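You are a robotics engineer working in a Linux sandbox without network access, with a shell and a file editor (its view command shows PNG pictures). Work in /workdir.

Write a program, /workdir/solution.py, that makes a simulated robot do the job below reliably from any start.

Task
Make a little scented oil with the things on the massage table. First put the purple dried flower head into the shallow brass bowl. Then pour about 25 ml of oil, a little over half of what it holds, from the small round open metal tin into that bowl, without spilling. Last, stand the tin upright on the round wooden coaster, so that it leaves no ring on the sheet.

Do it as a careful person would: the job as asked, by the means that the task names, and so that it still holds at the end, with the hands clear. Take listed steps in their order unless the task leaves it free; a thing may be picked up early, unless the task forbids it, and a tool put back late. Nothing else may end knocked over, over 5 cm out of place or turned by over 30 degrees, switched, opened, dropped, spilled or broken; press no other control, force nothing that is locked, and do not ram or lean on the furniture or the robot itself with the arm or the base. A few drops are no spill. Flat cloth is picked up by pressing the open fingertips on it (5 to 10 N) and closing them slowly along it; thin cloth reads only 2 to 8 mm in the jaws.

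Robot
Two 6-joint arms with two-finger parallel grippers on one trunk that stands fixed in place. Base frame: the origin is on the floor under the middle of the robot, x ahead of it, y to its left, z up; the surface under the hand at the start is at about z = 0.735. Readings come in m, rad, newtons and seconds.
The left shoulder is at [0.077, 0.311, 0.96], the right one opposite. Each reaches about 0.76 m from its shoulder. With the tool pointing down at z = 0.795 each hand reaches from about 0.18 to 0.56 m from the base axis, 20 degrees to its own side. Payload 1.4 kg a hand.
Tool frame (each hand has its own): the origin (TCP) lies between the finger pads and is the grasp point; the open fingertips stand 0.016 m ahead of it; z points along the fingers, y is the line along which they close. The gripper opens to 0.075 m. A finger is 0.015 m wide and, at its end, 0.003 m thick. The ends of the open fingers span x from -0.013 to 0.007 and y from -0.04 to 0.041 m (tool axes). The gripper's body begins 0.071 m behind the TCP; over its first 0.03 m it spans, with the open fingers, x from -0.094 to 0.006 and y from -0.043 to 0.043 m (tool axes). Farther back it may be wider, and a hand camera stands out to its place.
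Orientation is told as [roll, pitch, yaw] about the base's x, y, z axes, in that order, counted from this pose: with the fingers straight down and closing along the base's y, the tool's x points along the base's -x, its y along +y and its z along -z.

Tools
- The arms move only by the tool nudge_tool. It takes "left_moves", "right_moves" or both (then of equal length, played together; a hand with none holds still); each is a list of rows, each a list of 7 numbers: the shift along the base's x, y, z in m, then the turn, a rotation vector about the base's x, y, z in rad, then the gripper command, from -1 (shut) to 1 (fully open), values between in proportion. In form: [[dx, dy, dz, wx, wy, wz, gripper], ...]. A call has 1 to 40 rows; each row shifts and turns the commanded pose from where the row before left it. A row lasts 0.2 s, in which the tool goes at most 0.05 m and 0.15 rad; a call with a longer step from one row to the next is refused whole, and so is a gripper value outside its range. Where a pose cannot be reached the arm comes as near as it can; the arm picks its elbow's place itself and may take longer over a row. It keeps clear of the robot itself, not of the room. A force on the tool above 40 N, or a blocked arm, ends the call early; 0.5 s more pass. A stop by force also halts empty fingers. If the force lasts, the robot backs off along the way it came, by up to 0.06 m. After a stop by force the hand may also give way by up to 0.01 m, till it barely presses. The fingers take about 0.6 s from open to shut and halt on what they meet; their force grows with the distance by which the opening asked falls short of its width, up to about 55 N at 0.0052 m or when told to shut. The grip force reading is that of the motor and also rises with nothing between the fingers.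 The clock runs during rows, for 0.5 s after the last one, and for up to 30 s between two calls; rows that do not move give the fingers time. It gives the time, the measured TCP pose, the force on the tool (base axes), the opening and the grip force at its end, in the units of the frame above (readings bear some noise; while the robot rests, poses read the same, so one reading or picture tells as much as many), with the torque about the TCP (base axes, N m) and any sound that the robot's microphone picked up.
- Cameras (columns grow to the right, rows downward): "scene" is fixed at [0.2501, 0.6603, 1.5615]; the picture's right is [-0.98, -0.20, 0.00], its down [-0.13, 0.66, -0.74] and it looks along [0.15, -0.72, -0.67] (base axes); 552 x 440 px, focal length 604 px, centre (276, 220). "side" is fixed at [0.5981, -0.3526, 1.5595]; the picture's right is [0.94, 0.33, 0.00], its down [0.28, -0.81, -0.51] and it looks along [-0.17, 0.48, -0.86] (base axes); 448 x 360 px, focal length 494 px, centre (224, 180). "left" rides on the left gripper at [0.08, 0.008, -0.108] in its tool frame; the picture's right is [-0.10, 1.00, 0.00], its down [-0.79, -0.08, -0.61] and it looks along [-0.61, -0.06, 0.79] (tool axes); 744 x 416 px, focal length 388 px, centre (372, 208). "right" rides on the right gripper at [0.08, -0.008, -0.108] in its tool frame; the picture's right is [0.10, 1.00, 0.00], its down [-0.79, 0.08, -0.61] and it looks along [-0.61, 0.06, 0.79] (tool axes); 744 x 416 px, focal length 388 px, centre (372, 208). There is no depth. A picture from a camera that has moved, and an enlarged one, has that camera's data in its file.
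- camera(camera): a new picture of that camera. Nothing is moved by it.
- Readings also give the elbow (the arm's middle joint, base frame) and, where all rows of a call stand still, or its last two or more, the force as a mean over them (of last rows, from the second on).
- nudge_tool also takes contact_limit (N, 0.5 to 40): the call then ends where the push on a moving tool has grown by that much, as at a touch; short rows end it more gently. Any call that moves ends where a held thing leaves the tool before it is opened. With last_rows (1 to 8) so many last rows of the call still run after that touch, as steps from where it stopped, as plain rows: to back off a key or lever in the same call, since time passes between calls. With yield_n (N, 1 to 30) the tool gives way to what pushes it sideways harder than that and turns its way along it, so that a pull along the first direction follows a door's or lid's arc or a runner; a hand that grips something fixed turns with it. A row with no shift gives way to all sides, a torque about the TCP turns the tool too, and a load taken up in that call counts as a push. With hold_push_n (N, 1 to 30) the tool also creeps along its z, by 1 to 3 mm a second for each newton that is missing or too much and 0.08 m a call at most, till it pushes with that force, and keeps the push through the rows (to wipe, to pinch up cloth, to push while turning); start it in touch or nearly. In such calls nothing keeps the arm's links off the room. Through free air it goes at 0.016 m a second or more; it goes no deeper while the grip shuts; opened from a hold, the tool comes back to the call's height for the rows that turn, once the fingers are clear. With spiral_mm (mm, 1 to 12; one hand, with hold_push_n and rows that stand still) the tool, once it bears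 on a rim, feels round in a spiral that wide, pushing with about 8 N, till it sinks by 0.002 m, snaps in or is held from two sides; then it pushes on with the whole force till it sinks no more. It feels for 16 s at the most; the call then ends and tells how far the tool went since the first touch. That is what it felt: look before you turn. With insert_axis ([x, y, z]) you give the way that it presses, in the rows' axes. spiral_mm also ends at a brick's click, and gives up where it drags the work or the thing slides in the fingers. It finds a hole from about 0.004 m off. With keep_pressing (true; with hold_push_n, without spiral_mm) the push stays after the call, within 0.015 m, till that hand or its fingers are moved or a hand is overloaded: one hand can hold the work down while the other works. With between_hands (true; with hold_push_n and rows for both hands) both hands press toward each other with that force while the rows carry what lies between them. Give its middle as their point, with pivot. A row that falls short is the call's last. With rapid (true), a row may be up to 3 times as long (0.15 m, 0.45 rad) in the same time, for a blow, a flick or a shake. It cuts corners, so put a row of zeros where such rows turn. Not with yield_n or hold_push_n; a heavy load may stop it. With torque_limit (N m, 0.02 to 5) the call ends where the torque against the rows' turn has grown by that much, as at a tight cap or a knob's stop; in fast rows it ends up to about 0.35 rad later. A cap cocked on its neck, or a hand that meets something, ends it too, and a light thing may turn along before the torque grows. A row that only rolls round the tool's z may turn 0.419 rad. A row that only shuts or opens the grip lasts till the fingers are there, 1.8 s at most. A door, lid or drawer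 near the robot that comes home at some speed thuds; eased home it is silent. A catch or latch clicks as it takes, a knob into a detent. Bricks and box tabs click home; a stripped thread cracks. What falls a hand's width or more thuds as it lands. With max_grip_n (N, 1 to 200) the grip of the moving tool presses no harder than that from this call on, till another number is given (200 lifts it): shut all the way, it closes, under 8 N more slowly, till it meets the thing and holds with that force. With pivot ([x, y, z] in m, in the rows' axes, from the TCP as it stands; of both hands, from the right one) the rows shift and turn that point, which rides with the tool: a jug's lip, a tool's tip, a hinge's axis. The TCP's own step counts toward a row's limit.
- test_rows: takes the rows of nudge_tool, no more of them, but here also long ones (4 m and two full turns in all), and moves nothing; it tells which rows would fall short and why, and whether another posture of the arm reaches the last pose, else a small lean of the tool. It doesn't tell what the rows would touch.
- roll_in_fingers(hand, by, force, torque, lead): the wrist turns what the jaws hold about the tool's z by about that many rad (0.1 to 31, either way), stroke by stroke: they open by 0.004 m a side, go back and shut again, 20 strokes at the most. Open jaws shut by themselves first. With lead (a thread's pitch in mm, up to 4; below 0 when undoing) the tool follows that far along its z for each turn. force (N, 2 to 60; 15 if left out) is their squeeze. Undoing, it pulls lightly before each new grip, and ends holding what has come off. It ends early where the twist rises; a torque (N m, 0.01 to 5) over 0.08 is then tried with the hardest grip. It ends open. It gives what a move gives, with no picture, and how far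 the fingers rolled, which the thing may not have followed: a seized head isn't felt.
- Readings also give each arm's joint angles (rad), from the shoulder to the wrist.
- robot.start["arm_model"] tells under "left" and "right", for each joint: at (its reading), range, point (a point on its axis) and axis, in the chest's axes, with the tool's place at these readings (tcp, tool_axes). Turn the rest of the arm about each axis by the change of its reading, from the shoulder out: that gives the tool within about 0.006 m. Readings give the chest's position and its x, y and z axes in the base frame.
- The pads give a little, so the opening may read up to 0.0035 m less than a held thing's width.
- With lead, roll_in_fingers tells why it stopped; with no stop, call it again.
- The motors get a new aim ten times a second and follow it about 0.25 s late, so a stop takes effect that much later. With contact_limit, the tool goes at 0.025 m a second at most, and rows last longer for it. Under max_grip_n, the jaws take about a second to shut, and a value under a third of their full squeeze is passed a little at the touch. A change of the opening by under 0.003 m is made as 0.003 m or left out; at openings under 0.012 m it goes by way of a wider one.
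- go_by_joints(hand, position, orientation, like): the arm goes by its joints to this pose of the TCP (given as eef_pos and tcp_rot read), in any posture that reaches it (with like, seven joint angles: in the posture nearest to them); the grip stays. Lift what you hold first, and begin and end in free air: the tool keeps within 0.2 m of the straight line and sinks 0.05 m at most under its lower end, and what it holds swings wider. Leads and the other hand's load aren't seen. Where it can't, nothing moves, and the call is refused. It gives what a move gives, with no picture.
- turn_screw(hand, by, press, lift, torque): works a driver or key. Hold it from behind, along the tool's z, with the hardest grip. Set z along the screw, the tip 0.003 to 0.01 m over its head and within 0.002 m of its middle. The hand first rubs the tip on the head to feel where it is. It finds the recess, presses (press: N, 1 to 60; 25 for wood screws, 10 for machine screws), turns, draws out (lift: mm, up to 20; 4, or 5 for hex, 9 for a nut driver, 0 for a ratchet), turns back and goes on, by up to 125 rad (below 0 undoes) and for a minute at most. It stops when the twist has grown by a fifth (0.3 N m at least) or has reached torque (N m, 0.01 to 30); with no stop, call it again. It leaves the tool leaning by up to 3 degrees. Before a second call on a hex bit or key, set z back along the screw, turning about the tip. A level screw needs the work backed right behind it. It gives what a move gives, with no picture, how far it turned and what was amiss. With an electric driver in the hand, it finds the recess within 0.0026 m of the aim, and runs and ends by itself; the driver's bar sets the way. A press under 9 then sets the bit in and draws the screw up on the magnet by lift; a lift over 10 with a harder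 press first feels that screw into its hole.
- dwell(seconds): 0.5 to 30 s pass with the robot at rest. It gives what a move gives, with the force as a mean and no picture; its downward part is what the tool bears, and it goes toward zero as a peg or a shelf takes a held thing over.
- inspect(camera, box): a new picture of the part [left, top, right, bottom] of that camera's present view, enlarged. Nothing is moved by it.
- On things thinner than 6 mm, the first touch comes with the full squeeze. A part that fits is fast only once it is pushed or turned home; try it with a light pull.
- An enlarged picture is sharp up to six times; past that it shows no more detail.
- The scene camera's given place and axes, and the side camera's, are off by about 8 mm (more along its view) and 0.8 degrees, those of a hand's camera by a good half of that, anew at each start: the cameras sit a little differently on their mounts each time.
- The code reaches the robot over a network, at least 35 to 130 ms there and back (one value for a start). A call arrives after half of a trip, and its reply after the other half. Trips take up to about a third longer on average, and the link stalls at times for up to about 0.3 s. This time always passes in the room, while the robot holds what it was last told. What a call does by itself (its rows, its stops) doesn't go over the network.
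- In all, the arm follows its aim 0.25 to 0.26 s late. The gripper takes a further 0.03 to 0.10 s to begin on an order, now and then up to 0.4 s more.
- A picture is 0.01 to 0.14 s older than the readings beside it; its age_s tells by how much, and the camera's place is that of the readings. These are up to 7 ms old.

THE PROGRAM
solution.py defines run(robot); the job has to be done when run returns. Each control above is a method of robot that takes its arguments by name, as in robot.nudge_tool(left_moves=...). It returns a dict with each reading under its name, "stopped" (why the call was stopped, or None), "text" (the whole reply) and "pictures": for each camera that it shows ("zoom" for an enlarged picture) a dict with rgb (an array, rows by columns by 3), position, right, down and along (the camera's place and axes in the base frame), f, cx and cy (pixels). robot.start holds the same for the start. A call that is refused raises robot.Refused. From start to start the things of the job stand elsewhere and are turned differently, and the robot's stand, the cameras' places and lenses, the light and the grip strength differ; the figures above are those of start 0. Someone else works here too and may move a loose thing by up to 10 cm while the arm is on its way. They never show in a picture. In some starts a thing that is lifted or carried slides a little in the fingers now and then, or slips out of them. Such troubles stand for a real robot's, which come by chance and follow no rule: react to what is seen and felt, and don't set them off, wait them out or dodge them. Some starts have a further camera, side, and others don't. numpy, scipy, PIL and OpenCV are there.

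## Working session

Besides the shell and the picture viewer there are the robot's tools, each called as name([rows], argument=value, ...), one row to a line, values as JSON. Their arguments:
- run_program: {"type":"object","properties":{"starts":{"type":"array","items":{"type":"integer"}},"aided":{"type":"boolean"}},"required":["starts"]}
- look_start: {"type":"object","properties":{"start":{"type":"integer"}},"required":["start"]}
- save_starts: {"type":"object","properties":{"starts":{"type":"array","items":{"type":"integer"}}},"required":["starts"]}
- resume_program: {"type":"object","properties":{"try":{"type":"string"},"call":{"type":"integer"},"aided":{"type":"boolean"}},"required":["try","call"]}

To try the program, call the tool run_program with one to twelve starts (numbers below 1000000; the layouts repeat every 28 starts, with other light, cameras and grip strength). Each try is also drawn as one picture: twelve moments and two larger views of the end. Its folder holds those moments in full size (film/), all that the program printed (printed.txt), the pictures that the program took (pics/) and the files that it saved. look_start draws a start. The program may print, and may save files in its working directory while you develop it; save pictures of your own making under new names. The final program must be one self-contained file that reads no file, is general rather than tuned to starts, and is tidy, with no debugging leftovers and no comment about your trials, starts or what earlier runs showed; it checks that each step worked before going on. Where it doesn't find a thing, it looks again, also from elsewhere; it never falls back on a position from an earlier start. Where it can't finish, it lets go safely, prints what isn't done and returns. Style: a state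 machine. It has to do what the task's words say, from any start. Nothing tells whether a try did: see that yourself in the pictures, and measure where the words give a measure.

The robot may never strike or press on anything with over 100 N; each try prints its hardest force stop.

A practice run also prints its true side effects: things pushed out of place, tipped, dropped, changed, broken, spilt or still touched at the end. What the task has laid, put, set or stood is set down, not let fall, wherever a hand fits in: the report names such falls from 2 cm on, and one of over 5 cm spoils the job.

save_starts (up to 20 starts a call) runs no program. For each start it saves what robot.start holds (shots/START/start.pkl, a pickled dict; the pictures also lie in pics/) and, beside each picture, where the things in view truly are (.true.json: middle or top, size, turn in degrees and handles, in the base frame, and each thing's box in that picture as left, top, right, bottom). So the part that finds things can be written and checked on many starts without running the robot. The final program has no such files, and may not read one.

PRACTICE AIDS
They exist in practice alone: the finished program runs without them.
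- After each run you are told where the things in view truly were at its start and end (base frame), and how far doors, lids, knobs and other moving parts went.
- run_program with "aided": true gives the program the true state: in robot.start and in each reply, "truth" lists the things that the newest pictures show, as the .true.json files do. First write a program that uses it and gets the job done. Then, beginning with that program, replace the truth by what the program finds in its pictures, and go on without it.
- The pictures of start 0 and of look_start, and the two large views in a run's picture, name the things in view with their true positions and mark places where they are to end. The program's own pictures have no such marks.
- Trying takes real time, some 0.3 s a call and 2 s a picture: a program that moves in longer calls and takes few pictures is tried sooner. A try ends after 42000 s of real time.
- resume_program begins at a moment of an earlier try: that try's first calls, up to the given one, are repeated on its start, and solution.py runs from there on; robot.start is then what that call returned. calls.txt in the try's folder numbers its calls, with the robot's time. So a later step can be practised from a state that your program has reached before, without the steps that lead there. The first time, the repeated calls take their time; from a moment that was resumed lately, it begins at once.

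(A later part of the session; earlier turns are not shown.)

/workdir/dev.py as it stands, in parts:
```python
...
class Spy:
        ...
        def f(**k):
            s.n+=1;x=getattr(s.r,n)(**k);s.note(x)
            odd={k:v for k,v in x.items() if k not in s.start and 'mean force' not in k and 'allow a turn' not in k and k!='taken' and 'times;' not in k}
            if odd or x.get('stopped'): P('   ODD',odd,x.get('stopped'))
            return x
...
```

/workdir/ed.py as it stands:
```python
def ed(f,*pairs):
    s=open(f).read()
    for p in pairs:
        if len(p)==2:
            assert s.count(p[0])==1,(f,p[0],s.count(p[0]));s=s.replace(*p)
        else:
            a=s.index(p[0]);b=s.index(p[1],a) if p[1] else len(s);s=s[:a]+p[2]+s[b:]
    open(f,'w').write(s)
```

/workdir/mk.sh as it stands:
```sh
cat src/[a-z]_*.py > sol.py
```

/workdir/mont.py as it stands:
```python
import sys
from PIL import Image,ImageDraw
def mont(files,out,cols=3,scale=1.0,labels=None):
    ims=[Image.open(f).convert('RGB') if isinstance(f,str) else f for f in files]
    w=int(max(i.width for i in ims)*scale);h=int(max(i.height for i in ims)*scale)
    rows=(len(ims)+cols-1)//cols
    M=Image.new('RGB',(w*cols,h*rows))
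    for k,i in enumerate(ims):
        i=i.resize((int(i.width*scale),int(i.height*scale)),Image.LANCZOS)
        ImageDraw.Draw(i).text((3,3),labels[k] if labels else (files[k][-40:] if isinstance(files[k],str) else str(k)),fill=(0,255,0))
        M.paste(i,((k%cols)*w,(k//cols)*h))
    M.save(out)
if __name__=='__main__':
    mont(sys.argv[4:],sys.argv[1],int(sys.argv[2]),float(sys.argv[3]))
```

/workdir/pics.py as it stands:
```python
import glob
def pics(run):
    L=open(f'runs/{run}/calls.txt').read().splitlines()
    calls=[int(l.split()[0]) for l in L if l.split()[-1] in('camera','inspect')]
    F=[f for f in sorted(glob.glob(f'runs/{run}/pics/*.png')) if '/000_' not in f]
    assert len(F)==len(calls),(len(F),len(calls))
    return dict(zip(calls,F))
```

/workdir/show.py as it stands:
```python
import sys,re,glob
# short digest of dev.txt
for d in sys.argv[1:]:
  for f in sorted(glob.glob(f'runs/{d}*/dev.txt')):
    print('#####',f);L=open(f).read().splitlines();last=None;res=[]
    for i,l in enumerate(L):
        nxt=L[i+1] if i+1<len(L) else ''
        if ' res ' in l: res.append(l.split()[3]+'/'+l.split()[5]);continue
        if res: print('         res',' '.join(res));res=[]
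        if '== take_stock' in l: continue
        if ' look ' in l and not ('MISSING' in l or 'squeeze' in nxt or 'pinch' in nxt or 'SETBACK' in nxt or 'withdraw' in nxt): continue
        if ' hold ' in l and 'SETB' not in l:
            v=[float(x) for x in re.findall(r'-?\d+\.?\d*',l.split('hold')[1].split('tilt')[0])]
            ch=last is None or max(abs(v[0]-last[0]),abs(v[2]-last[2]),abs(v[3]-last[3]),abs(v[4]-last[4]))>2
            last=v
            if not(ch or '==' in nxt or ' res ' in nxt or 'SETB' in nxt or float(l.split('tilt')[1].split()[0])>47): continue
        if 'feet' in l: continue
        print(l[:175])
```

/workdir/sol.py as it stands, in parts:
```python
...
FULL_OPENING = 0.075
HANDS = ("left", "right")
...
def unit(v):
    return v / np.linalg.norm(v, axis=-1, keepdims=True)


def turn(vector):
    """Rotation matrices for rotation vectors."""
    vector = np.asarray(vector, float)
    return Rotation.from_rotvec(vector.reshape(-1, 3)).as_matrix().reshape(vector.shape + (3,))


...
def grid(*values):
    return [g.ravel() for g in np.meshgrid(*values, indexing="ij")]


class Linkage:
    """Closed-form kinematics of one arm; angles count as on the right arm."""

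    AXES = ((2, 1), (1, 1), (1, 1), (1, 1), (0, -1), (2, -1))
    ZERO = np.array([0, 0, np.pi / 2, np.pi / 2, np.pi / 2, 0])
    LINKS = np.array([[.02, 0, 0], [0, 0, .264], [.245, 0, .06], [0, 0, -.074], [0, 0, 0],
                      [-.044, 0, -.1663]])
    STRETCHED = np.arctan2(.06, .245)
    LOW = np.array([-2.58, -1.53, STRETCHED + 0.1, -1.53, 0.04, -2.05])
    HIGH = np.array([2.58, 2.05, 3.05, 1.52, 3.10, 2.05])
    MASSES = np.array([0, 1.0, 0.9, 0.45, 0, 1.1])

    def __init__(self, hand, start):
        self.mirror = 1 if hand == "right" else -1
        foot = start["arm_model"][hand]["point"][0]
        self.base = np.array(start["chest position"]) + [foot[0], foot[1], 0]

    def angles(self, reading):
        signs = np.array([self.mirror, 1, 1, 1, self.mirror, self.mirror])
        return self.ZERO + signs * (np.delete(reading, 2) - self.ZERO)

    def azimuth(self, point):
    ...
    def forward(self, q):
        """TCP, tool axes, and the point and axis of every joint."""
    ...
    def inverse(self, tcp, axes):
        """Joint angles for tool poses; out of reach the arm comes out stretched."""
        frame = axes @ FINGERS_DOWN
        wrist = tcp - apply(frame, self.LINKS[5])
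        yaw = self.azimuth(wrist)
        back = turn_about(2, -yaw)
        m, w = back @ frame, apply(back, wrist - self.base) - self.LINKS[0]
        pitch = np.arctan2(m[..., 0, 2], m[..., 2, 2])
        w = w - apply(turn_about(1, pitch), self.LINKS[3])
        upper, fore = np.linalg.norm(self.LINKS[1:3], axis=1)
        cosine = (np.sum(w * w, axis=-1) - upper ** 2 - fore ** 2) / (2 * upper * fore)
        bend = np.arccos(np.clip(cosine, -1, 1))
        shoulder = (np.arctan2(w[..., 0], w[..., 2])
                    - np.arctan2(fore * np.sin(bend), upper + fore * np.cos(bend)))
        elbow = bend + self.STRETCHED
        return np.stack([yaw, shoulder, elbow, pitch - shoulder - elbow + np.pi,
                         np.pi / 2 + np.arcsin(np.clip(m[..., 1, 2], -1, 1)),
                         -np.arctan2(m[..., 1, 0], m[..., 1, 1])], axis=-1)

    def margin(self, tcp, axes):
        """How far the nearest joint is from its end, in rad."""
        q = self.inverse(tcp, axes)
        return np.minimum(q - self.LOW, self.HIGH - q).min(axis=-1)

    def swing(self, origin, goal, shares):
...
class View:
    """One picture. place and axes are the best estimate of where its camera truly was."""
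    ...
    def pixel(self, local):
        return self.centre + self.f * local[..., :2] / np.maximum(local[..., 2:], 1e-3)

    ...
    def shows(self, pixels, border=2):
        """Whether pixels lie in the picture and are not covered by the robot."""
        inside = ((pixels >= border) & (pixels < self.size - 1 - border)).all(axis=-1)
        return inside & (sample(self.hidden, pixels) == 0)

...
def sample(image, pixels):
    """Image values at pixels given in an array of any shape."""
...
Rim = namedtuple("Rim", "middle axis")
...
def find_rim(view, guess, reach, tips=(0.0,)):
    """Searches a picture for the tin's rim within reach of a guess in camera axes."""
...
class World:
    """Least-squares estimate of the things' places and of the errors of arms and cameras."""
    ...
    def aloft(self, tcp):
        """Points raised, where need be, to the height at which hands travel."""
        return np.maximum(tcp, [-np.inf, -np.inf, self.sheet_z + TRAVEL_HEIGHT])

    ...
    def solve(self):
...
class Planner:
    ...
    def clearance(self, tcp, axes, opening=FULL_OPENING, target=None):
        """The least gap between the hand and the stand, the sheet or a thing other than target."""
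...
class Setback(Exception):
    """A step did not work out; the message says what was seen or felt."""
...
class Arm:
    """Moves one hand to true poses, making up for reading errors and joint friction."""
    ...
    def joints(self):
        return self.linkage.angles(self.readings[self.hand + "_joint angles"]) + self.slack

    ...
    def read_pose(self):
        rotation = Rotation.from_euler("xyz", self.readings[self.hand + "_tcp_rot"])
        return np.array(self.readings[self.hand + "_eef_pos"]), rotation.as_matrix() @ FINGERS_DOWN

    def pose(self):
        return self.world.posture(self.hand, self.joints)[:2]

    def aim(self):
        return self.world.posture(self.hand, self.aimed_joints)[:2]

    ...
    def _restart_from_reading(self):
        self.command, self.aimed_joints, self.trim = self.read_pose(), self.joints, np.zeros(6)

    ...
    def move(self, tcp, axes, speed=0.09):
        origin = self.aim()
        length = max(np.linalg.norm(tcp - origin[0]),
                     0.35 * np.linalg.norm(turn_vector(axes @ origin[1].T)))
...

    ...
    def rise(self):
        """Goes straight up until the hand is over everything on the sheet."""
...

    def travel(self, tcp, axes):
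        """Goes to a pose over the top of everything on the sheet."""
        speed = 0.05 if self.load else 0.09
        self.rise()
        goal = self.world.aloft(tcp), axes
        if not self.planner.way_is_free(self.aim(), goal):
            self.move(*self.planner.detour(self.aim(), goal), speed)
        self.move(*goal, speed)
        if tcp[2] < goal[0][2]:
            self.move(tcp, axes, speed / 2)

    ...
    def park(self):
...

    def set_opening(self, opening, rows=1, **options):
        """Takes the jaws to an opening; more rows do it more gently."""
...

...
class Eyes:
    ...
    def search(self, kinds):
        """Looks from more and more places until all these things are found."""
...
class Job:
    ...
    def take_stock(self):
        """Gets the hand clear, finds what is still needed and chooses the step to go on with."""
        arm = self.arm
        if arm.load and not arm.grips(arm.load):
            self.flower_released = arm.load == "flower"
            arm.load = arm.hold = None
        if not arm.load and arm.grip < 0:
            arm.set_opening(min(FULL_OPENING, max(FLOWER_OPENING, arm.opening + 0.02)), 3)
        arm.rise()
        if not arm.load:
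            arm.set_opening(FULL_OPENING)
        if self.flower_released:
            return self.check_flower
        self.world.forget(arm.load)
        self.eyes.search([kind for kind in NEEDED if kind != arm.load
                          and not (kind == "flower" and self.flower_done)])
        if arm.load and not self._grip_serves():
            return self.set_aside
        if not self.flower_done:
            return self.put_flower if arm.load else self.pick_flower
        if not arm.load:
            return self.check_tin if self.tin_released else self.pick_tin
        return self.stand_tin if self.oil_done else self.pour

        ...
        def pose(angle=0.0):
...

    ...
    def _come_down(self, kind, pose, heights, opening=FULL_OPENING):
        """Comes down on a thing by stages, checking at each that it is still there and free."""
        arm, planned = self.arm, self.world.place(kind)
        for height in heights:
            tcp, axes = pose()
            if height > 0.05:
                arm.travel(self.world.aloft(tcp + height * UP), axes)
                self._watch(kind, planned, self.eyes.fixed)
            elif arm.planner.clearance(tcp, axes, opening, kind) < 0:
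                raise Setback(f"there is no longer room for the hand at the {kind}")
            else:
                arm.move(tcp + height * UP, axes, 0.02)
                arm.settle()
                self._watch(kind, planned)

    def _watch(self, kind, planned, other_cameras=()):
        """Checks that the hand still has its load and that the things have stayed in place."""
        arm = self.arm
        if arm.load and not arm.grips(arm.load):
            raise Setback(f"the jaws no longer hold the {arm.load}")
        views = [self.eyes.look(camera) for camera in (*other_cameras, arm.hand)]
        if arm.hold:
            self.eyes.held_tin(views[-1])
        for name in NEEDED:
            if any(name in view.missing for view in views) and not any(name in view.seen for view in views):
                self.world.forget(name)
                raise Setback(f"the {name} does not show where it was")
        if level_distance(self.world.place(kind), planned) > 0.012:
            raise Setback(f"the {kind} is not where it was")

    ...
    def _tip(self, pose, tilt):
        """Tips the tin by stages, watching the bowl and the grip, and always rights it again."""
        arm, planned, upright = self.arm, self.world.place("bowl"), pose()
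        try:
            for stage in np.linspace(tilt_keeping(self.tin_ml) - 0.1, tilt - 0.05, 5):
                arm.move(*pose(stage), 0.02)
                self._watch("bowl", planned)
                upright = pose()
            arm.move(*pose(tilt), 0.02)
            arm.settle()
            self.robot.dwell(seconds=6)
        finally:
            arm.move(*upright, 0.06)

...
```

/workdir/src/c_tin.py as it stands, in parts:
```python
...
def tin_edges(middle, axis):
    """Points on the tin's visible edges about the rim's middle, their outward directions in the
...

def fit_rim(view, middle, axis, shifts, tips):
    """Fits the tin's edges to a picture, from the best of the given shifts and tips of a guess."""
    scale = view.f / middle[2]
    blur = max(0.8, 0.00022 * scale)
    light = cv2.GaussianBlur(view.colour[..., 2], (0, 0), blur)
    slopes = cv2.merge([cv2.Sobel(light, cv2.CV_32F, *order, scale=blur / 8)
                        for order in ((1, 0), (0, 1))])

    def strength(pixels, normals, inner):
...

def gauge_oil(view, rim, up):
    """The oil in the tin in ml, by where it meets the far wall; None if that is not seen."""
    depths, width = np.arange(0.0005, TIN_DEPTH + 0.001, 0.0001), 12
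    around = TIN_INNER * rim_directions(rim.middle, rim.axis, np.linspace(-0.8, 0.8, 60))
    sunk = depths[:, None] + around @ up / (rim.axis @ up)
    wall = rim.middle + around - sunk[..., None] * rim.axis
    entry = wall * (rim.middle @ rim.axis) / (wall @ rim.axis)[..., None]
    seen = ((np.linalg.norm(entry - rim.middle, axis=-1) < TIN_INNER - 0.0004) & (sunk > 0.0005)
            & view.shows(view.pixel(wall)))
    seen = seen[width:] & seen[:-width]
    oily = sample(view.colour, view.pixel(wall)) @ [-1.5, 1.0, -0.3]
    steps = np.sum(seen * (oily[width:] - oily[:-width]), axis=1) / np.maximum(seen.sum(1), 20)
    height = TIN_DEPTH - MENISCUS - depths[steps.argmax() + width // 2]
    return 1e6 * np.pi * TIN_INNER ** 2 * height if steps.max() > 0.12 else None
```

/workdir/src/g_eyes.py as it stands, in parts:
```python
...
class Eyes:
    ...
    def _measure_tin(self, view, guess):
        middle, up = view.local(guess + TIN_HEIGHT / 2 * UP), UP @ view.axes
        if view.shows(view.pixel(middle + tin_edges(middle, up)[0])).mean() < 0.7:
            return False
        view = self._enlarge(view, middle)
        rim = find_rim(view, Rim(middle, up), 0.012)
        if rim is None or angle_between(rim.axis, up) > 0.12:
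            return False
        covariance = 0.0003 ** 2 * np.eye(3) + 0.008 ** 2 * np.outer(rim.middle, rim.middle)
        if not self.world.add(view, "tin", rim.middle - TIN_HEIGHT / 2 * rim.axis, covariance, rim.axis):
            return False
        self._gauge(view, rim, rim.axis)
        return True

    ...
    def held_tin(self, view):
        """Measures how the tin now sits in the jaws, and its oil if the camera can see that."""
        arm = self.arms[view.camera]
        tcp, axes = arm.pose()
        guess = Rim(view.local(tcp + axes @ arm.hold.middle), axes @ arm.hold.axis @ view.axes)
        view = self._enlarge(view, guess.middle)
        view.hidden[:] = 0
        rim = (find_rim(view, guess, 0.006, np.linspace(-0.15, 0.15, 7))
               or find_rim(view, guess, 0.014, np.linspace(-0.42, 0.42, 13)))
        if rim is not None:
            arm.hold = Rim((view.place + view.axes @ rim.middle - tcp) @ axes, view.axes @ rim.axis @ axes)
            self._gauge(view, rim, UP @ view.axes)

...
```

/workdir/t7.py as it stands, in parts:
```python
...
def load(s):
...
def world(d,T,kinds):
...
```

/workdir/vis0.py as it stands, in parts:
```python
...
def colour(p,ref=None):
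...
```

View /workdir/runs/040_start9/film.png

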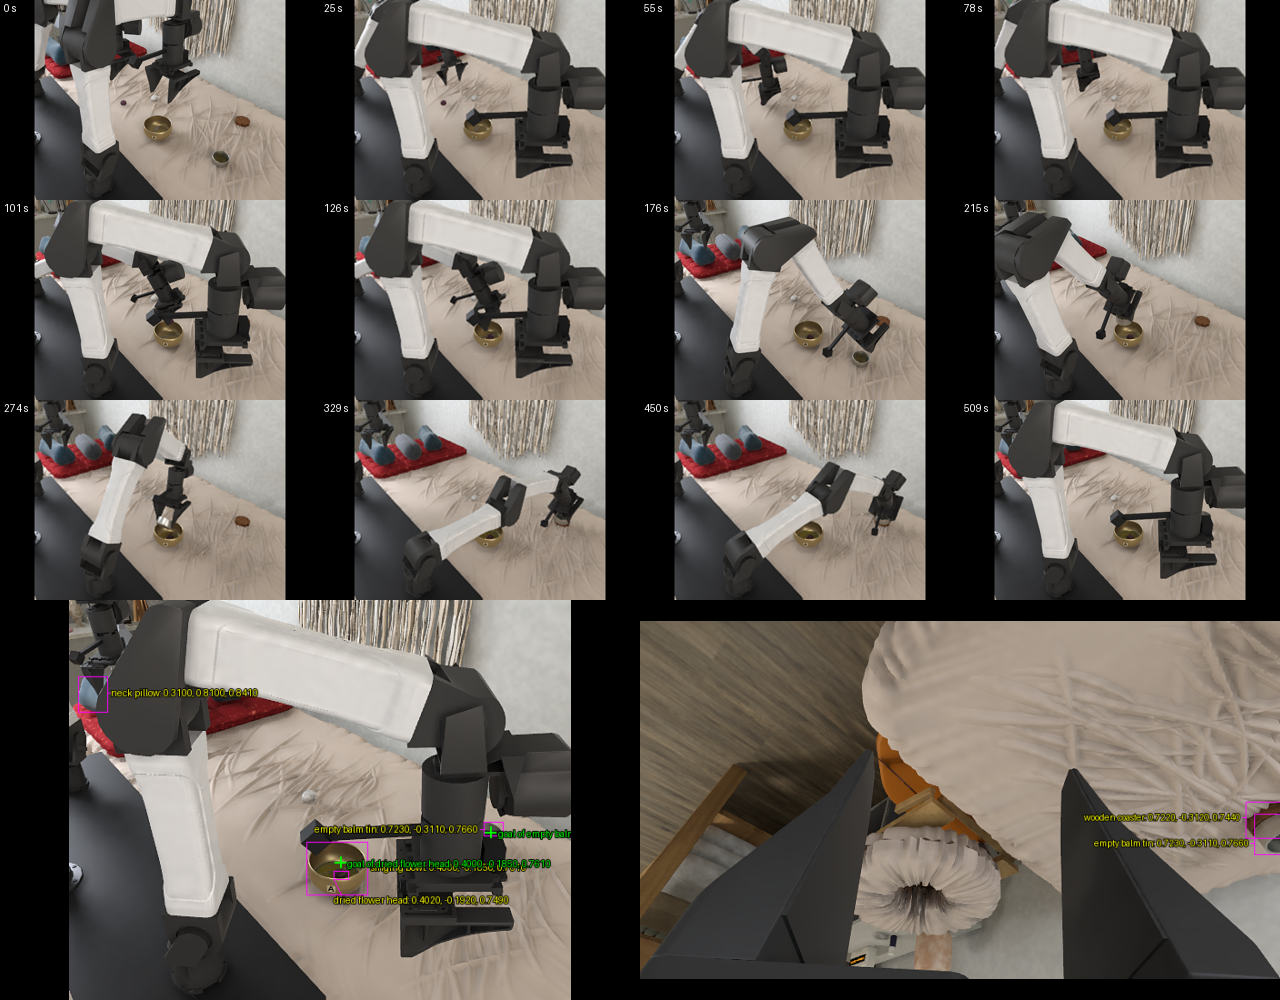

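```bash
cd /workdir && sed -n '/^196/,/^250/p' runs/040_start9/dev.txt | grep -v ' res ' | cut -c1-140; cat > solution.py <<'EOF'
def run(robot):
    print({k:v for k,v in robot.start.items() if k.startswith('right')})
    print(robot.start.get('arm_model',{}).get('right',{}).get('range'))
EOF
```

```text
196   284    hold [-7.1  1.1 -1.6] [43.8  0.2] tilt 0.4 ml 0 [] ov 20 (0, array([-0.5, -0.7,  0.7])) 0.0581 16.5
196   284 == take_stock
197   287 == stand_tin
200   296 look scene B[-0.9 -0.2] C[0.8 1.2] z1.1   
201   296 look side B[-0.9 -0.2] C[0.8 1.2] z1.1   
202   296 look right b[-0.9 -0.2] c[0.8 1.2] z1.1 [ 716. -310.  837.]  
203   296    hold [-4.1 -1.1 -1.4] [40.8 -0.2] tilt 2.8 ml 0 [] ov 17 (3, array([-1. , -2. ,  1.7])) 0.0566 17.1
213   306 look right b[-0.9 -0.2] c[0.8 1.2] z1.1 [ 701. -310.  772.]  
214   306    hold [-4.9  1.5 -3.5] [37.8 -0.5] tilt 1.3 ml 0 [] ov 19 (0, array([-2.6,  1.9, -1.7])) 0.0566 16.9
224   316 look right b[-0.9 -0.2] c[0.8 1.2] z1.1 [ 697. -311.  766.]  
225   316    hold [-5.2 -1.1 -4. ] [37.7 -0.3] tilt 2.3 ml 0 [] ov 20 (0, array([-7.4, -2.1, -6.6])) 0.0566 16.6
239   331    down [ 710.4 -313.6  775.5] [ 705.3 -312.1  774.3] [-1.7, 0.9, 2.5]
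240   333 == take_stock
242   337 == check_tin
242   337    DETOUR [ 528.7 -261.8  838. ]
246   344 look right T[0.7 0.4] b[-0.9 -0.3] C[-0.2  1. ] z1.1 [ 571. -209.  828.] [6.1] 
249   351 look right T[0.4 0. ] b[-0.9 -0.4] c[-0.3  1. ] z1.0 [ 643. -340.  846.] [6.1] 
249   351 == withdraw
250   359    ODD {'stops so far': 1, 'stopped in row 30 (right hand)': 'the arm was blocked; the commanded pose is now the measured one'} st
```

resume_program(try="040_start9", call=225)

```text
start 9: the program ran to its end; ended at 316 s after 0 calls; force stops 0; side effects: empty tin is still touched; picture: runs/041_start9/film.png
truly, at the start (base frame, m): dried flower head middle [0.394, 0.147, 0.745], turned 150.0 degrees; singing bowl middle [0.39, -0.13, 0.761], turned -52.0 degrees; empty balm tin middle [0.467, -0.39, 0.748], turned 13.0 degrees; wooden coaster middle [0.721, -0.312, 0.744], turned -134.0 degrees; howlite stone middle [0.54, 0.083, 0.746], turned 0.0 degrees
truly, at the end (base frame, m): dried flower head middle [0.402, -0.192, 0.749], turned 105.0 degrees; singing bowl middle [0.4, -0.185, 0.761], turned -51.0 degrees; empty balm tin middle [0.706, -0.31, 0.766], turned 35.0 degrees; wooden coaster middle [0.721, -0.312, 0.744], turned -134.0 degrees; neck pillow middle [0.31, 0.81, 0.841]; knee bolster middle [0.5, 0.75, 0.85]; howlite stone middle [0.54, 0.083, 0.746], turned 0.0 degrees
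{'right_eef_pos': [0.6993, -0.3118, 0.7654], 'right_tcp_rot': [0.004, -0.62, -0.037], 'right_contact_force': [0.1, 0.7, 17.6], 'right_moment': [0.08, -0.09, -0.06], 'right_grip_width': 0.0566, 'right_grip_force': 16.7, 'right_joint angles': [-0.017, 1.487, 0.0, 0.307, 0.728, 1.58, 0.016], 'right_elbow': [0.343, -0.305, 0.9821]}
[[-2.58309, 3.01942], [-1.53589, 2.05949], [0.0, 0.0], [0.03491, 3.05433], [-1.53589, 1.53589], [0.03491, 3.10669], [-2.05949, 2.05949]]
```

```bash
cd /workdir && python3 - <<'EOF'
from ed import ed
ed('src/a_geom.py',('''    LOW = np.array([-2.58, -1.53, STRETCHED + 0.1, -1.53, 0.04, -2.05])
''','''    LEAST_BEND = 0.28
    LOW = np.array([-2.58, -1.53, STRETCHED + 0.2, -1.53, 0.04, -2.05])
'''),
('''    def angles(self, reading):
        signs = np.array([self.mirror, 1, 1, 1, self.mirror, self.mirror])
        return self.ZERO + signs * (np.delete(reading, 2) - self.ZERO)
''','''    def mirrored(self, q):
        """Angles as this arm reads them turned into those used here, or the other way round."""
        signs = np.array([self.mirror, 1, 1, 1, self.mirror, self.mirror])
        return self.ZERO + signs * (q - self.ZERO)
'''),
('''out of reach the arm comes out stretched."""''','''the arm falls short rather than stretch out fully."""'''),
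('np.arccos(np.clip(cosine, -1, 1))','np.arccos(np.clip(cosine, -1, np.cos(self.LEAST_BEND)))'),
('''        """How far the nearest joint is from its end, in rad."""
        q = self.inverse(tcp, axes)
        return np.minimum(q - self.LOW, self.HIGH - q).min(axis=-1)
''','''        """How far the nearest joint is from its end, in rad; zero or less is out of reach."""
        q = self.inverse(tcp, axes)
        return np.minimum(np.minimum(q - self.LOW, self.HIGH - q).min(axis=-1),
                          q[..., 2] - self.STRETCHED - self.LEAST_BEND)
'''))
ed('src/f_arm.py',('''self.linkage.angles(self.readings[self.hand + "_joint angles"]) + self.slack''','''self.linkage.mirrored(np.delete(self.readings[self.hand + "_joint angles"], 2)) + self.slack'''),
('''    def travel(self''','''    def mend_elbow(self):
        """Brings the elbow back if it has gone over to the wrong side of the stretched arm."""
        if self.joints[2] > Linkage.STRETCHED + 0.05:
            return
        tcp, axes = self.read_pose()
        joints = self.linkage.inverse(self.world.aloft(tcp), axes)
        self.readings.update(self.robot.go_by_joints(
            hand=self.hand, position=self.linkage.forward(joints)[0].tolist(),
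            orientation=self.readings[self.hand + "_tcp_rot"],
            like=np.insert(self.linkage.mirrored(joints), 2, 0).tolist()))
        self._restart_from_reading()

    def travel(self'''))
ed('src/h_job.py',('''        arm.rise()
        if not arm.load:
            arm.set_opening(FULL_OPENING)
''','''        arm.mend_elbow()
        arm.rise()
        if not arm.load:
            arm.set_opening(FULL_OPENING)
        if self.tin_done:
            return self.withdraw
'''),
('''            elif arm.planner.clearance(tcp, axes, opening, kind) < 0:
                raise Setback(f"there is no longer room for the hand at the {kind}")
            else:
''','''            else:
                self._check_pose(kind, tcp, axes, opening)
'''),
('''    def _watch(self''','''    def _check_pose(self, kind, tcp, axes, opening=FULL_OPENING):
        if self.arm.linkage.margin(tcp, axes) < 0.001:
            raise Setback(f"the {kind} is no longer in reach with this grip")
        if self.arm.planner.clearance(tcp, axes, opening, kind) < 0:
            raise Setback(f"there is no longer room for the hand at the {kind}")

    def _watch(self'''),
('''                arm.move(*pose(stage), 0.02)
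''','''                self._check_pose("bowl", *pose(tilt))
                arm.move(*pose(stage), 0.02)
'''))
EOF
grep -n '\.angles(' src/*.py *.py | grep -v '^sol\|^solution' | head; sh mk.sh; cat > exp8.py <<'EOF'

def run(robot):
    np.set_printoptions(precision=3,suppress=True)
    st=dict(robot.start);st.setdefault('arm_model',{'right':{'point':[[.06,-.3,0]]},'left':{'point':[[.06,.3,0]]}})
    W=World({h:Linkage(h,st) for h in HANDS},HANDS);a=Arm(robot,'right',W,st)
    print(a.joints,a.pose()[0]);a.mend_elbow();print(a.joints,a.pose()[0],st['text'][-300:]);a.park();print(a.joints,a.pose()[0],a.aim()[0])
EOF
cat sol.py exp8.py > solution.py
```

```text
ba.py:13:        c,r,s=W.camera_pose(h,W.linkages[h].angles(q),C0[i],R0[i]);e=W.state[nz[i]];s[:,nz[i]]=np.eye(6);C.append(c+e[:3]);R.append(turn(e[3:])@r);S.append(s)
fit2.py:10:        L=Linkage(h,st);q=L.angles(q);p,Q,pts,ax=L.forward(q);c=(C0[i]+C[i])/2;J=np.vstack([np.cross(ax,c-pts).T,ax.T]);tau=L.gravity_torque(q);dq=np.tanh((q-prev.get(h,q))/.02);prev[h]=q
t1.py:9:        L=Linkage(h,d);q=L.angles(d[h+'_joint angles']);p,R,_,_=L.forward(q);P,Q=base0.pose(d,h)
```

resume_program(try="040_start9", call=250)

```text
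start 9: the program crashed; ended at 365 s after 2 calls; force stops 0; side effects: none; picture: runs/042_start9/film.png
truly, at the start (base frame, m): dried flower head middle [0.394, 0.147, 0.745], turned 150.0 degrees; singing bowl middle [0.39, -0.13, 0.761], turned -52.0 degrees; empty balm tin middle [0.467, -0.39, 0.748], turned 13.0 degrees; wooden coaster middle [0.721, -0.312, 0.744], turned -134.0 degrees; howlite stone middle [0.54, 0.083, 0.746], turned 0.0 degrees
truly, at the end (base frame, m): dried flower head middle [0.402, -0.192, 0.749], turned 105.0 degrees; singing bowl middle [0.4, -0.185, 0.761], turned -51.0 degrees; empty balm tin middle [0.714, -0.313, 0.766], turned 35.0 degrees; wooden coaster middle [0.722, -0.312, 0.744], turned -134.0 degrees; face cushion middle [0.56, -0.849, 0.723]; face cradle middle [0.56, -0.837, 0.677], turned to 0.0 degrees (shut -15.0, open 20.0); neck pillow middle [0.31, 0.81, 0.841]; knee bolster middle [0.5, 0.75, 0.85]; arm sling middle [0.56, -0.756, 0.51], turned to 0.0 degrees (shut -14.0, open 14.0)
truly, parts that move: face cradle turns from -15 (shut) to 20 (open) degrees: 0 at the start, 0 to 0 on the way, 0 at the end; arm sling turns from -14 (shut) to 14 (open) degrees: 0 at the start, 0 to 0 on the way, 0 at the end
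[-0.719  1.257  0.03   1.546  1.58   0.017] [ 0.45  -0.643  0.92 ]
[-0.719  1.255  0.026  1.548  1.58   0.017] [ 0.45  -0.643  0.922] ght_moment: [0.01, 0.02, -0.05]
right_grip_width: 0.0749
right_grip_force: 0.2
right_joint angles: [-0.719, 1.255, 0.0, 0.026, 1.548, 1.58, 0.017]
right_elbow: [0.264, -0.4781, 1.042]
chest position: [-0.0002, 0.0, 0.96]
chest axes: [[1.0, 0.0, 0.0], [0.0, 1.0, 0.0], [0.0, 0.0, 1.0]]
stops so far: 1
Traceback (most recent call last):
  File "solution.py", line 1624, in run
    print(a.joints,a.pose()[0]);a.mend_elbow();print(a.joints,a.pose()[0],st['text'][-300:]);a.park();print(a.joints,a.pose()[0],a.aim()[0])
                                                                                             ~~~~~~^^
  File "solution.py", line 1078, in park
    self.turn_to(-0.8, 0.25, 0.1)
    ~~~~~~~~~~~~^^^^^^^^^^^^^^^^^
  File "solution.py", line 1075, in turn_to
    self.travel(self.linkage.base + offset, axes)
    ~~~~~~~~~~~^^^^^^^^^^^^^^^^^^^^^^^^^^^^^^^^^^
  File "solution.py", line 1062, in travel
    self.move(*goal, speed)
    ~~~~~~~~~^^^^^^^^^^^^^^
  File "solution.py", line 1009, in move
    self.follow(*self.linkage.swing(origin, (tcp, axes), shares))
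    ~~~~~~~~~~~^^^^^^^^^^^^^^^^^^^^^^^^^^^^^^^^^^^^^^^^^^^^^^^^^^
  File "solution.py", line 1002, in follow
    self._send(rows)
    ~~~~~~~~~~^^^^^^
  File "solution.py", line 991, in _send
    raise Setback(f"the {self.hand} arm stopped: {reply['stopped'] or short[0]}")
<run_path>.Setback: the right arm stopped: stopped in row 20 (right hand): the arm was blocked; the commanded pose is now the measured one
```

```bash
cd /workdir && python3 show.py 040_start11 040_start10 040_start13 040_start15 | grep -v 'pinch\|== \| look' | cut -c1-150
```

```text
##### runs/040_start11/dev.txt
100   129    DETOUR [ 393.  -216.6  868.1]
104   140    DETOUR [ 373.  -210.4  868.1]
131   172    squeeze 6 0.0588 10.0
132   173    squeeze 20 0.0587 16.5
135   177    hold [ 2.   0.1 -7. ] [-12.6   0.7] tilt 1.1 ml 14 [31.5] ov 24 (0, array([-3.1,  2.3,  0.3])) 0.0587 16.4
135   177    way [1.1 0.  3.1]
165   214    hold [ 2.5  0.3 -6.3] [-17.6   0.1] tilt 36.0 ml 17 [31.] ov 23 (32, array([-1.8,  3. ,  0.1])) 0.0587 16.1
168   217    hold [ 1.5  0.4 -7.4] [-13.    1.1] tilt 35.5 ml 17 [31.] ov 24 (36, array([-3.1,  2.4, -0.1])) 0.0587 16.5
171   223    hold [ 2.  -0.3 -7.6] [-12.9   1. ] tilt 49.2 ml 17 [31.] ov 24 (50, array([-2.6,  1.8, -0.1])) 0.0587 17.1
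182   247    hold [ 1.5  1.  -7.5] [-12.9   0.3] tilt 0.6 ml 0 [] ov 24 (1, array([-4.2,  3.2,  0.6])) 0.0587 16.5
189   265    hold [ 2.1 -0.4 -7.9] [-20.9  -1.5] tilt 8.0 ml 0 [] ov 26 (1, array([-2.2,  3.2,  1.2])) 0.0581 17.0
200   276    hold [ 1.  -0.1 -7.4] [-13.4   0.3] tilt 7.8 ml 0 [] ov 24 (7, array([-2.3,  3.7,  0.6])) 0.0581 17.1
207   283    hold [ 0.9  0.1 -8.2] [-12.7   0.4] tilt 0.5 ml 1 [6.6] ov 25 (1, array([-2.5,  4. ,  0.7])) 0.0581 17.2
         res 780.1/0.7 779.6/0.9 779.6/1.5 777.2/1.0 776.4/1.2 775.5/0.8 775.0/1.0 772.8/0.0 771.9/1.2 771.9/2.1 771.0/2.0 771.5/2.5
221   297    down [536.1 -90.3 771.7] [534.5 -91.5 771.5] [3.6, 0.3, 0.5]
233   330 ml 30.801889685383173 6.501416119918482 52.4853423965281 0.0
##### runs/040_start10/dev.txt
 98   147    DETOUR [ 387.  -214.   867.8]
129   188    squeeze 6 0.0596 5.8
130   189    squeeze 20 0.0592 18.1
133   194    hold [-5.5 -0.6 -4.9] [17.8 -0.2] tilt 0.4 ml 13 [31.3] ov 22 (0, array([-2.8, -1.1,  0.7])) 0.0592 18.0
133   194    way [1.  0.  3.1]
169   242    hold [-6.   0.6 -3.7] [17.   0.1] tilt 48.2 ml 16 [31.3] ov 21 (48, array([-2.3, -3.1, -1.3])) 0.0587 19.7
177   263    hold [-6.3 -0.7 -3.9] [16.1  0. ] tilt 0.8 ml 1 [6.1] ov 21 (1, array([-0.4, -3.7,  0.7])) 0.0581 16.8
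191   280    hold [-4.7 -0.9 -3.3] [16.5  0.2] tilt 0.2 ml 4 [6.6] ov 20 (1, array([-2.7, -3.3, -0.1])) 0.0581 16.8
         res 778.4/2.0 775.9/1.8 774.4/1.0 774.5/2.9 774.1/1.6 774.1/2.5
199   289    down [ 570.1 -180.7  774.6] [ 570.7 -180.9  774. ] [-6.5, -0.5, 1.5]
209   311 ml 31.141616409854315 6.840896253671988 51.48338205562199 0.0
##### runs/040_start13/dev.txt
104   141    DETOUR [ 364.  -467.8  894.7]
132   183    squeeze 6 0.0597 6.0
133   184    squeeze 20 0.0594 19.7
136   189    hold [-9.9  0.  -2. ] [34.4 -0.1] tilt 0.7 ml 17 [31.7] ov 22 (1, array([-1.8, -1.8,  0.1])) 0.0594 19.5
136   189    way [ 1.  -0.6 -0.3]
142   198    hold [-11.3   2.2   1.8] [35.7 -0.9] tilt 1.7 ml 18 [33.1] ov 18 (2, array([ 2.2, -1.2, -2.5])) 0.0591 18.5
149   206    hold [-10.4   0.5  -0.9] [37.   0.1] tilt 1.7 ml 19 [32.2] ov 21 (1, array([-1.1, -1.4, -0.4])) 0.0591 17.9
166   226    hold [-12.7  -1.3   1.2] [39.1 -0. ] tilt 25.7 ml 19 [32.2] ov 19 (25, array([-0. , -2.7, -0.3])) 0.0581 19.9
175   239    hold [-13.   -0.5   0.5] [39.2 -0.3] tilt 50.3 ml 19 [32.2] ov 20 (50, array([-0.2, -2.7,  0.4])) 0.0581 19.9
182   260    hold [-12.7   1.2   0.4] [39.  -0.1] tilt 0.8 ml 0 [] ov 20 (1, array([-0.5, -1.5, -0.2])) 0.0581 19.8
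203   284    hold [-12.5   1.7   0.9] [39.2  0.1] tilt 0.1 ml 0 [] ov 19 (0, array([-0.8, -1.9, -0.1])) 0.0581 19.7
         res 776.7/1.7 775.8/1.8 775.8/1.2 771.9/1.7 772.0/0.6 771.3/2.0 771.6/2.0
212   294    down [ 656.8 -422.6  771.6] [ 658.3 -421.6  771.5] [0.6, 0.4, 0.5]
222   317 ml 30.575405202402415 6.681292247932362 53.17652888976644 1.2251899897185652
##### runs/040_start15/dev.txt
153   189    squeeze 6 0.0587 9.5
154   190    squeeze 20 0.0587 16.7
157   195    hold [-7.6  1.2 -6.3] [24.9  0.3] tilt 0.5 ml 20 [31.] ov 25 (1, array([ 1.3, -4.3,  0.5])) 0.0587 16.6
157   195    way [1.2 0.5 0.3]
191   240    hold [-7.3  0.2 -6.8] [25.2  0.5] tilt 48.3 ml 23 [31.3] ov 25 (48, array([ 0. , -4.2,  0.8])) 0.0587 16.1
198   260    hold [-7.9 -0.6 -5.8] [25.3 -0.1] tilt 1.0 ml 1 [7.2] ov 24 (1, array([-0.4, -6.1, -0.6])) 0.0584 16.2
222   284    hold [-7.3  0.7 -5.6] [25.3  0. ] tilt 0.2 ml 4 [6.8] ov 24 (0, array([ 0.7, -3.6,  0.5])) 0.0584 16.2
         res 774.2/1.4 771.8/1.5 770.8/2.1 770.4/1.5 770.4/0.6 769.8/1.8 769.8/3.1
231   294    down [598.4 122.  770.2] [597.9 121.4 769.8] [-7.0, 1.9, 1.6]
242   322 ml 31.028374168363936 7.247503455384259 51.81198094259327 1.4763860847686339
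```

```bash
cd /workdir && python3 - <<'EOF'
from ed import ed
ed('src/f_arm.py',('''        joints = self.linkage.inverse(self.world.aloft(tcp), axes)
        self.readings.update(self.robot.go_by_joints(
            hand=self.hand, position=self.linkage.forward(joints)[0].tolist(),
            orientation=self.readings[self.hand + "_tcp_rot"],
            like=np.insert(self.linkage.mirrored(joints), 2, 0).tolist()))
''','''        tcp = self.world.aloft(tcp) + 0.1 * (self.linkage.base - tcp)
        joints = self.linkage.mirrored(self.linkage.inverse(tcp, axes))
        self.readings.update(self.robot.go_by_joints(
            hand=self.hand, position=tcp.tolist(), like=np.insert(joints, 2, 0).tolist(),
            orientation=self.readings[self.hand + "_tcp_rot"]))
'''))
from mont import mont
from pics import pics
a=pics('040_start11')
mont([a[135],a[165],a[189],a[200]],'m1.png',4,.6)
EOF
sh mk.sh; cat sol.py exp8.py > solution.py
```

```text
(no output)
```

resume_program(try="040_start9", call=250)

```text
start 9: the program ran to its end; ended at 364 s after 2 calls; force stops 0; side effects: none; picture: runs/043_start9/film.png
truly, at the start (base frame, m): dried flower head middle [0.394, 0.147, 0.745], turned 150.0 degrees; singing bowl middle [0.39, -0.13, 0.761], turned -52.0 degrees; empty balm tin middle [0.467, -0.39, 0.748], turned 13.0 degrees; wooden coaster middle [0.721, -0.312, 0.744], turned -134.0 degrees; howlite stone middle [0.54, 0.083, 0.746], turned 0.0 degrees
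truly, at the end (base frame, m): dried flower head middle [0.402, -0.192, 0.749], turned 105.0 degrees; singing bowl middle [0.4, -0.185, 0.761], turned -51.0 degrees; empty balm tin middle [0.714, -0.313, 0.766], turned 35.0 degrees; wooden coaster middle [0.722, -0.312, 0.744], turned -134.0 degrees; neck pillow middle [0.31, 0.81, 0.841]; knee bolster middle [0.5, 0.75, 0.85]
truly, parts that move: face cradle turns from -15 (shut) to 20 (open) degrees: 0 at the start, 0 to 0 on the way, 0 at the end
[-0.719  1.257  0.03   1.546  1.58   0.017] [ 0.45  -0.643  0.92 ]
[-0.719  0.677  1.101  1.038  1.58   0.019] [ 0.414 -0.611  0.928] ent: [0.01, 0.02, -0.05]
right_grip_width: 0.0749
right_grip_force: 0.2
right_joint angles: [-0.719, 0.677, 0.0, 1.101, 1.038, 1.58, 0.019]
right_elbow: [0.199, -0.4221, 1.166]
chest position: [-0.0002, 0.0, 0.96]
chest axes: [[1.0, -0.0001, 0.0], [0.0001, 1.0, 0.0], [0.0, 0.0, 1.0]]
stops so far: 1
[-0.799 -0.017  1.838  1.23   1.572 -0.003] [ 0.231 -0.476  0.977] [ 0.234 -0.479  0.98 ]
```

View /workdir/m1.png

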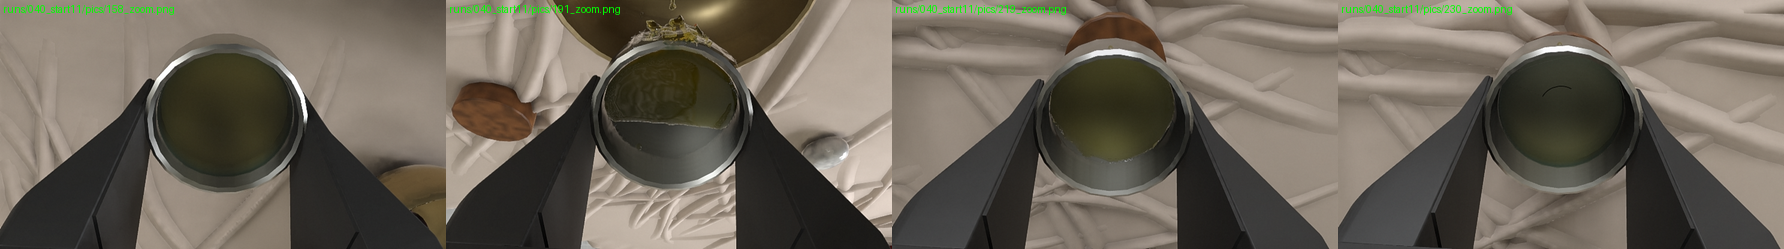

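```bash
cd /workdir && cat > t9.py <<'EOF'
from sol import *
import sol,sys,re
from pics import pics
import json
from PIL import Image
np.set_printoptions(precision=1,suppress=True,linewidth=200)
def view(f,cam='right'):
    j=json.load(open(f[:-4]+'.json'));j['rgb']=np.array(Image.open(f).convert('RGB'));return View(cam,j)
def cam(hand):
    s=1 if hand=='right' else -1
    A=np.array([[.1*s,1,0],[-.79,.08*s,-.61],[-.61,.06*s,.79]]).T;u,_,v=np.linalg.svd(A);return np.array([.08,-.008*s,-.108]),u@v
def holds(run):
    L=open(f'runs/{run}/dev.txt').read().splitlines();out=[]
    for a,l in zip(L,L[1:]):
        if ' hold ' in l and 'SETB' not in l:
            v=[float(x) for x in re.findall(r'-?\d+\.?\d*',l.split('hold')[1].split(' ml')[0])]
            t=re.search(r'ov -?\d+ \((\d+)',l)
            out.append((int(l.split()[0]),'left' if 'look left' in a else 'right',v,int(t[1]) if t else None))
    return out
if __name__=='__main__':
  for run in sys.argv[1:]:
    P=pics(run);H=holds(run);c,A=cam(H[0][1]);v=H[0][2];l=np.radians(v[3])
    g=Rim((np.array(v[:3])/1e3-c)@A,np.array([-np.sin(l),0,-np.cos(l)])@A);o=[];first=None
    for n,h,v,t in H:
        r=find_rim(view(P[n]),g,.006 if first is not None else .012,np.linspace(-.15,.15,7))
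        if r is None: o.append('None');continue
        a=A@r.axis;lean=np.degrees(np.arctan2(-a[0],-a[2]));g=r
        if first is None: first=lean-v[3]
        o.append(f'{lean-first:.1f}({v[3]:.0f})')
    print(run,*o)
EOF
python3 t9.py 040_start11 040_start10
```

```text
040_start11 -12.6(-13) -12.4(-13) -12.4(-13) -12.5(-13) -12.1(-12) -12.3(-13) -16.1(-18) -12.6(-13) -12.2(-13) -12.5(-13) -12.4(-21) -12.8(-13) -12.3(-13)
040_start10 17.8(18) 17.7(18) 17.8(18) 17.7(18) 17.0(17) 17.0(17) 16.9(17) 16.9(17) 16.9(17) 16.1(16) 16.3(16) 16.3(16) 16.3(16)
```

```bash
cd /workdir && cat > t10.py <<'EOF'
from t9 import *
import time
rng=np.random.default_rng(0);t0=time.time();n=0
for run in sys.argv[1:]:
    P=pics(run);H=holds(run);c,A=cam(H[0][1]);v=H[0][2];l=np.radians(v[3])
    g=Rim((np.array(v[:3])/1e3-c)@A,np.array([-np.sin(l),0,-np.cos(l)])@A);o=[];g=find_rim(view(P[H[0][0]]),g,.012,np.linspace(-.15,.15,7))
    for k,h,v,t in H:
        V=view(P[k]);R=[]
        for i in range(5):
            r=find_rim(V,Rim(g.middle+rng.normal(0,.0015,3),turn([rng.normal(0,.05),0,0])@g.axis),.006,np.linspace(-.15,.15,7));n+=1
            if r is not None: a=A@r.axis;R.append((np.degrees(np.arctan2(-a[0],-a[2])),r))
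        R.sort(key=lambda x:x[0]);g=R[len(R)//2][1];sp=R[-1][0]-R[0][0]
        o.append(f'{R[len(R)//2][0]:.1f}'+f'[{R[0][0]:.0f}..{R[-1][0]:.0f}]'*bool(sp>1)+'N'*(5-len(R)))
    print(run,*o)
print((time.time()-t0)/n)
EOF
grep -l 'hold .*\] \[5[0-9]\.' runs/0*/dev.txt | head -3
python3 t10.py 040_start11 040_start9 > o0.txt &
python3 t10.py 040_start10 040_start13 > o1.txt; wait; cat o0.txt o1.txt
python3 - <<'EOF'
from ed import ed
ed('src/c_tin.py',('def fit_rim','def gauge_oil','''class RimFinder:
    """Fits the tin's edges to one picture, starting from a guess of its rim in camera axes."""

    def __init__(self, view, guess):
        self.view, self.guess = view, guess
        self.millimetre = 0.001 * view.f / guess.middle[2]
        self.blur = max(0.8, 0.22 * self.millimetre)
        light = cv2.GaussianBlur(view.colour[..., 2], (0, 0), self.blur)
        self.slopes = cv2.merge([cv2.Sobel(light, cv2.CV_32F, *order, scale=self.blur / 8)
                                 for order in ((1, 0), (0, 1))])

    def find(self, reach, tips=(0.0,)):
        """The rim within reach of the guess and about one of these angles off it, or None."""
        middle, axis = self.guess
        along, distance = unit(middle), np.linalg.norm(middle)
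        across = unit(np.cross(along, axis))
        aside = np.arange(-reach, reach, max(0.0009, distance / self.view.f))
        shifts = np.stack(grid(aside, aside, distance * np.linspace(-0.06, 0.06, 5)), axis=1)
        middles = middle + shifts @ [across, np.cross(along, across), along]
        fits = [self._refine(*self._best_of(middles, turn(tip * across) @ axis)) for tip in tips]
        _, support, rim = max(fits, key=lambda fit: fit[0])
        return rim if support > 0.4 else None

    def _strength(self, pixels, normals, inner):
        slope = np.sum(sample(self.slopes, pixels) * normals, axis=-1) * self.view.shows(pixels)
        return np.where(inner, np.maximum(slope, -0.3 * slope), 0.7 * np.abs(slope))

    def _scores(self, middles, axis):
        points, normals, inner = tin_edges(self.guess.middle, axis)
        edge = self._strength(self.view.pixel(middles[..., None, :] + points), normals, inner)
        return np.mean(edge / (edge + 0.03), axis=-1)

    def _best_of(self, middles, axis):
        return Rim(middles[self._scores(middles, axis).argmax()], axis)

    def _refine(self, middle, axis):
        """The fit's score, the share of the rim's inner edge that was found, and the rim."""
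        prior = np.diag(np.repeat([0.03, 0.1], 3) ** -2.0) * (2 * self.blur) ** 2
        for reach in np.array([1.5, 1.5, 1.2, 1.0, 0.8, 0.8, 0.6, 0.6]) * max(self.millimetre, 2):
            points, normals, inner = tin_edges(middle, axis)
            local, steps = middle + points, np.linspace(-reach, reach, 41)
            pixels = self.view.pixel(local) + steps[:, None, None] * normals
            edge = self._strength(pixels, normals, inner)
            misses, peaks = steps[edge.argmax(axis=0)], edge.max(axis=0)
            weights = peaks ** 2 / (peaks ** 2 + 0.015 ** 2) * (1 - (misses / reach) ** 2) ** 2
            depth = -np.sum(normals * local[:, :2], axis=1) / local[:, 2]
            along = np.column_stack([normals, depth]) * self.view.f / local[:, 2:]
            design = np.hstack([along, np.cross(points, along)])
            drift = np.append(np.zeros(3), np.cross(axis, self.guess.axis))
            step = np.linalg.solve(design.T * weights @ design + prior,
                                   design.T @ (weights * misses) + prior @ drift)
            middle, axis = middle + step[:3], turn(step[3:]) @ axis
        support = weights[inner].mean() if inner.any() else weights.mean()
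        return self._scores(middle, axis), support, Rim(middle, axis)


'''))
ed('src/g_eyes.py',('find_rim(view, Rim(middle, up), 0.012)','RimFinder(view, Rim(middle, up)).find(0.012)'),
('''        rim = (find_rim(view, guess, 0.006, np.linspace(-0.15, 0.15, 7))
               or find_rim(view, guess, 0.014, np.linspace(-0.42, 0.42, 13)))
''','''        finder = RimFinder(view, guess)
        rim = (finder.find(0.006, np.linspace(-0.15, 0.15, 7))
               or finder.find(0.014, np.linspace(-0.42, 0.42, 13)))
'''))
ed('t9.py',('def cam(','def find_rim(v,g,*a): return RimFinder(v,g).find(*a)\ndef cam('))
EOF
sh mk.sh
python3 t10.py 040_start11 040_start9 > o0.txt &
python3 t10.py 040_start10 040_start13 > o1.txt; wait; cat o0.txt o1.txt
```

```text
runs/009_start0/dev.txt
040_start11 -12.2[-17..-6] -12.3 -12.3[-16..-12] -12.6[-14..-12] -12.0 -13.9[-16..-12] -14.9[-16..-12] -12.8[-19..-13] -12.4 -12.4[-18..-12] -12.3[-15..-9] -12.7 -12.1
040_start9 44.5 44.5 44.6 44.5 44.4 44.6 44.4 44.6 44.5 44.2 41.2 38.3 38.2 44.7 44.7 44.6 44.6
0.1242819086710612
040_start10 17.4 17.3 17.4 17.3 16.7 16.7 16.6 16.6 16.6 15.7 15.9 15.9 16.0
040_start13 34.6[33..35] 36.9 37.0[36..37] 37.1 37.0 39.2 39.2 39.3 39.3 39.2 39.2 39.3 39.3
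0.12661316578204815
040_start11 -12.2 -12.3 -12.3 -12.4 -12.0 -12.2[-13..-12] -12.2 -12.4 -12.3 -12.4 -12.3 -12.7 -12.1
040_start9 44.5 44.5 44.5 44.5 44.4 44.6 44.5 44.6 44.5 44.1 41.2 38.3 38.2 44.6 44.7 44.6 44.6
0.21388179143269856
040_start10 17.4 17.3 17.4 17.3 16.7 16.7 16.6 16.6 16.6 15.7 15.9 15.9 16.0
040_start13 34.6 37.0 37.0 37.0 37.0 39.2 39.2 39.3 39.3 39.2 39.2 39.3 39.3
0.2040734474475567
```

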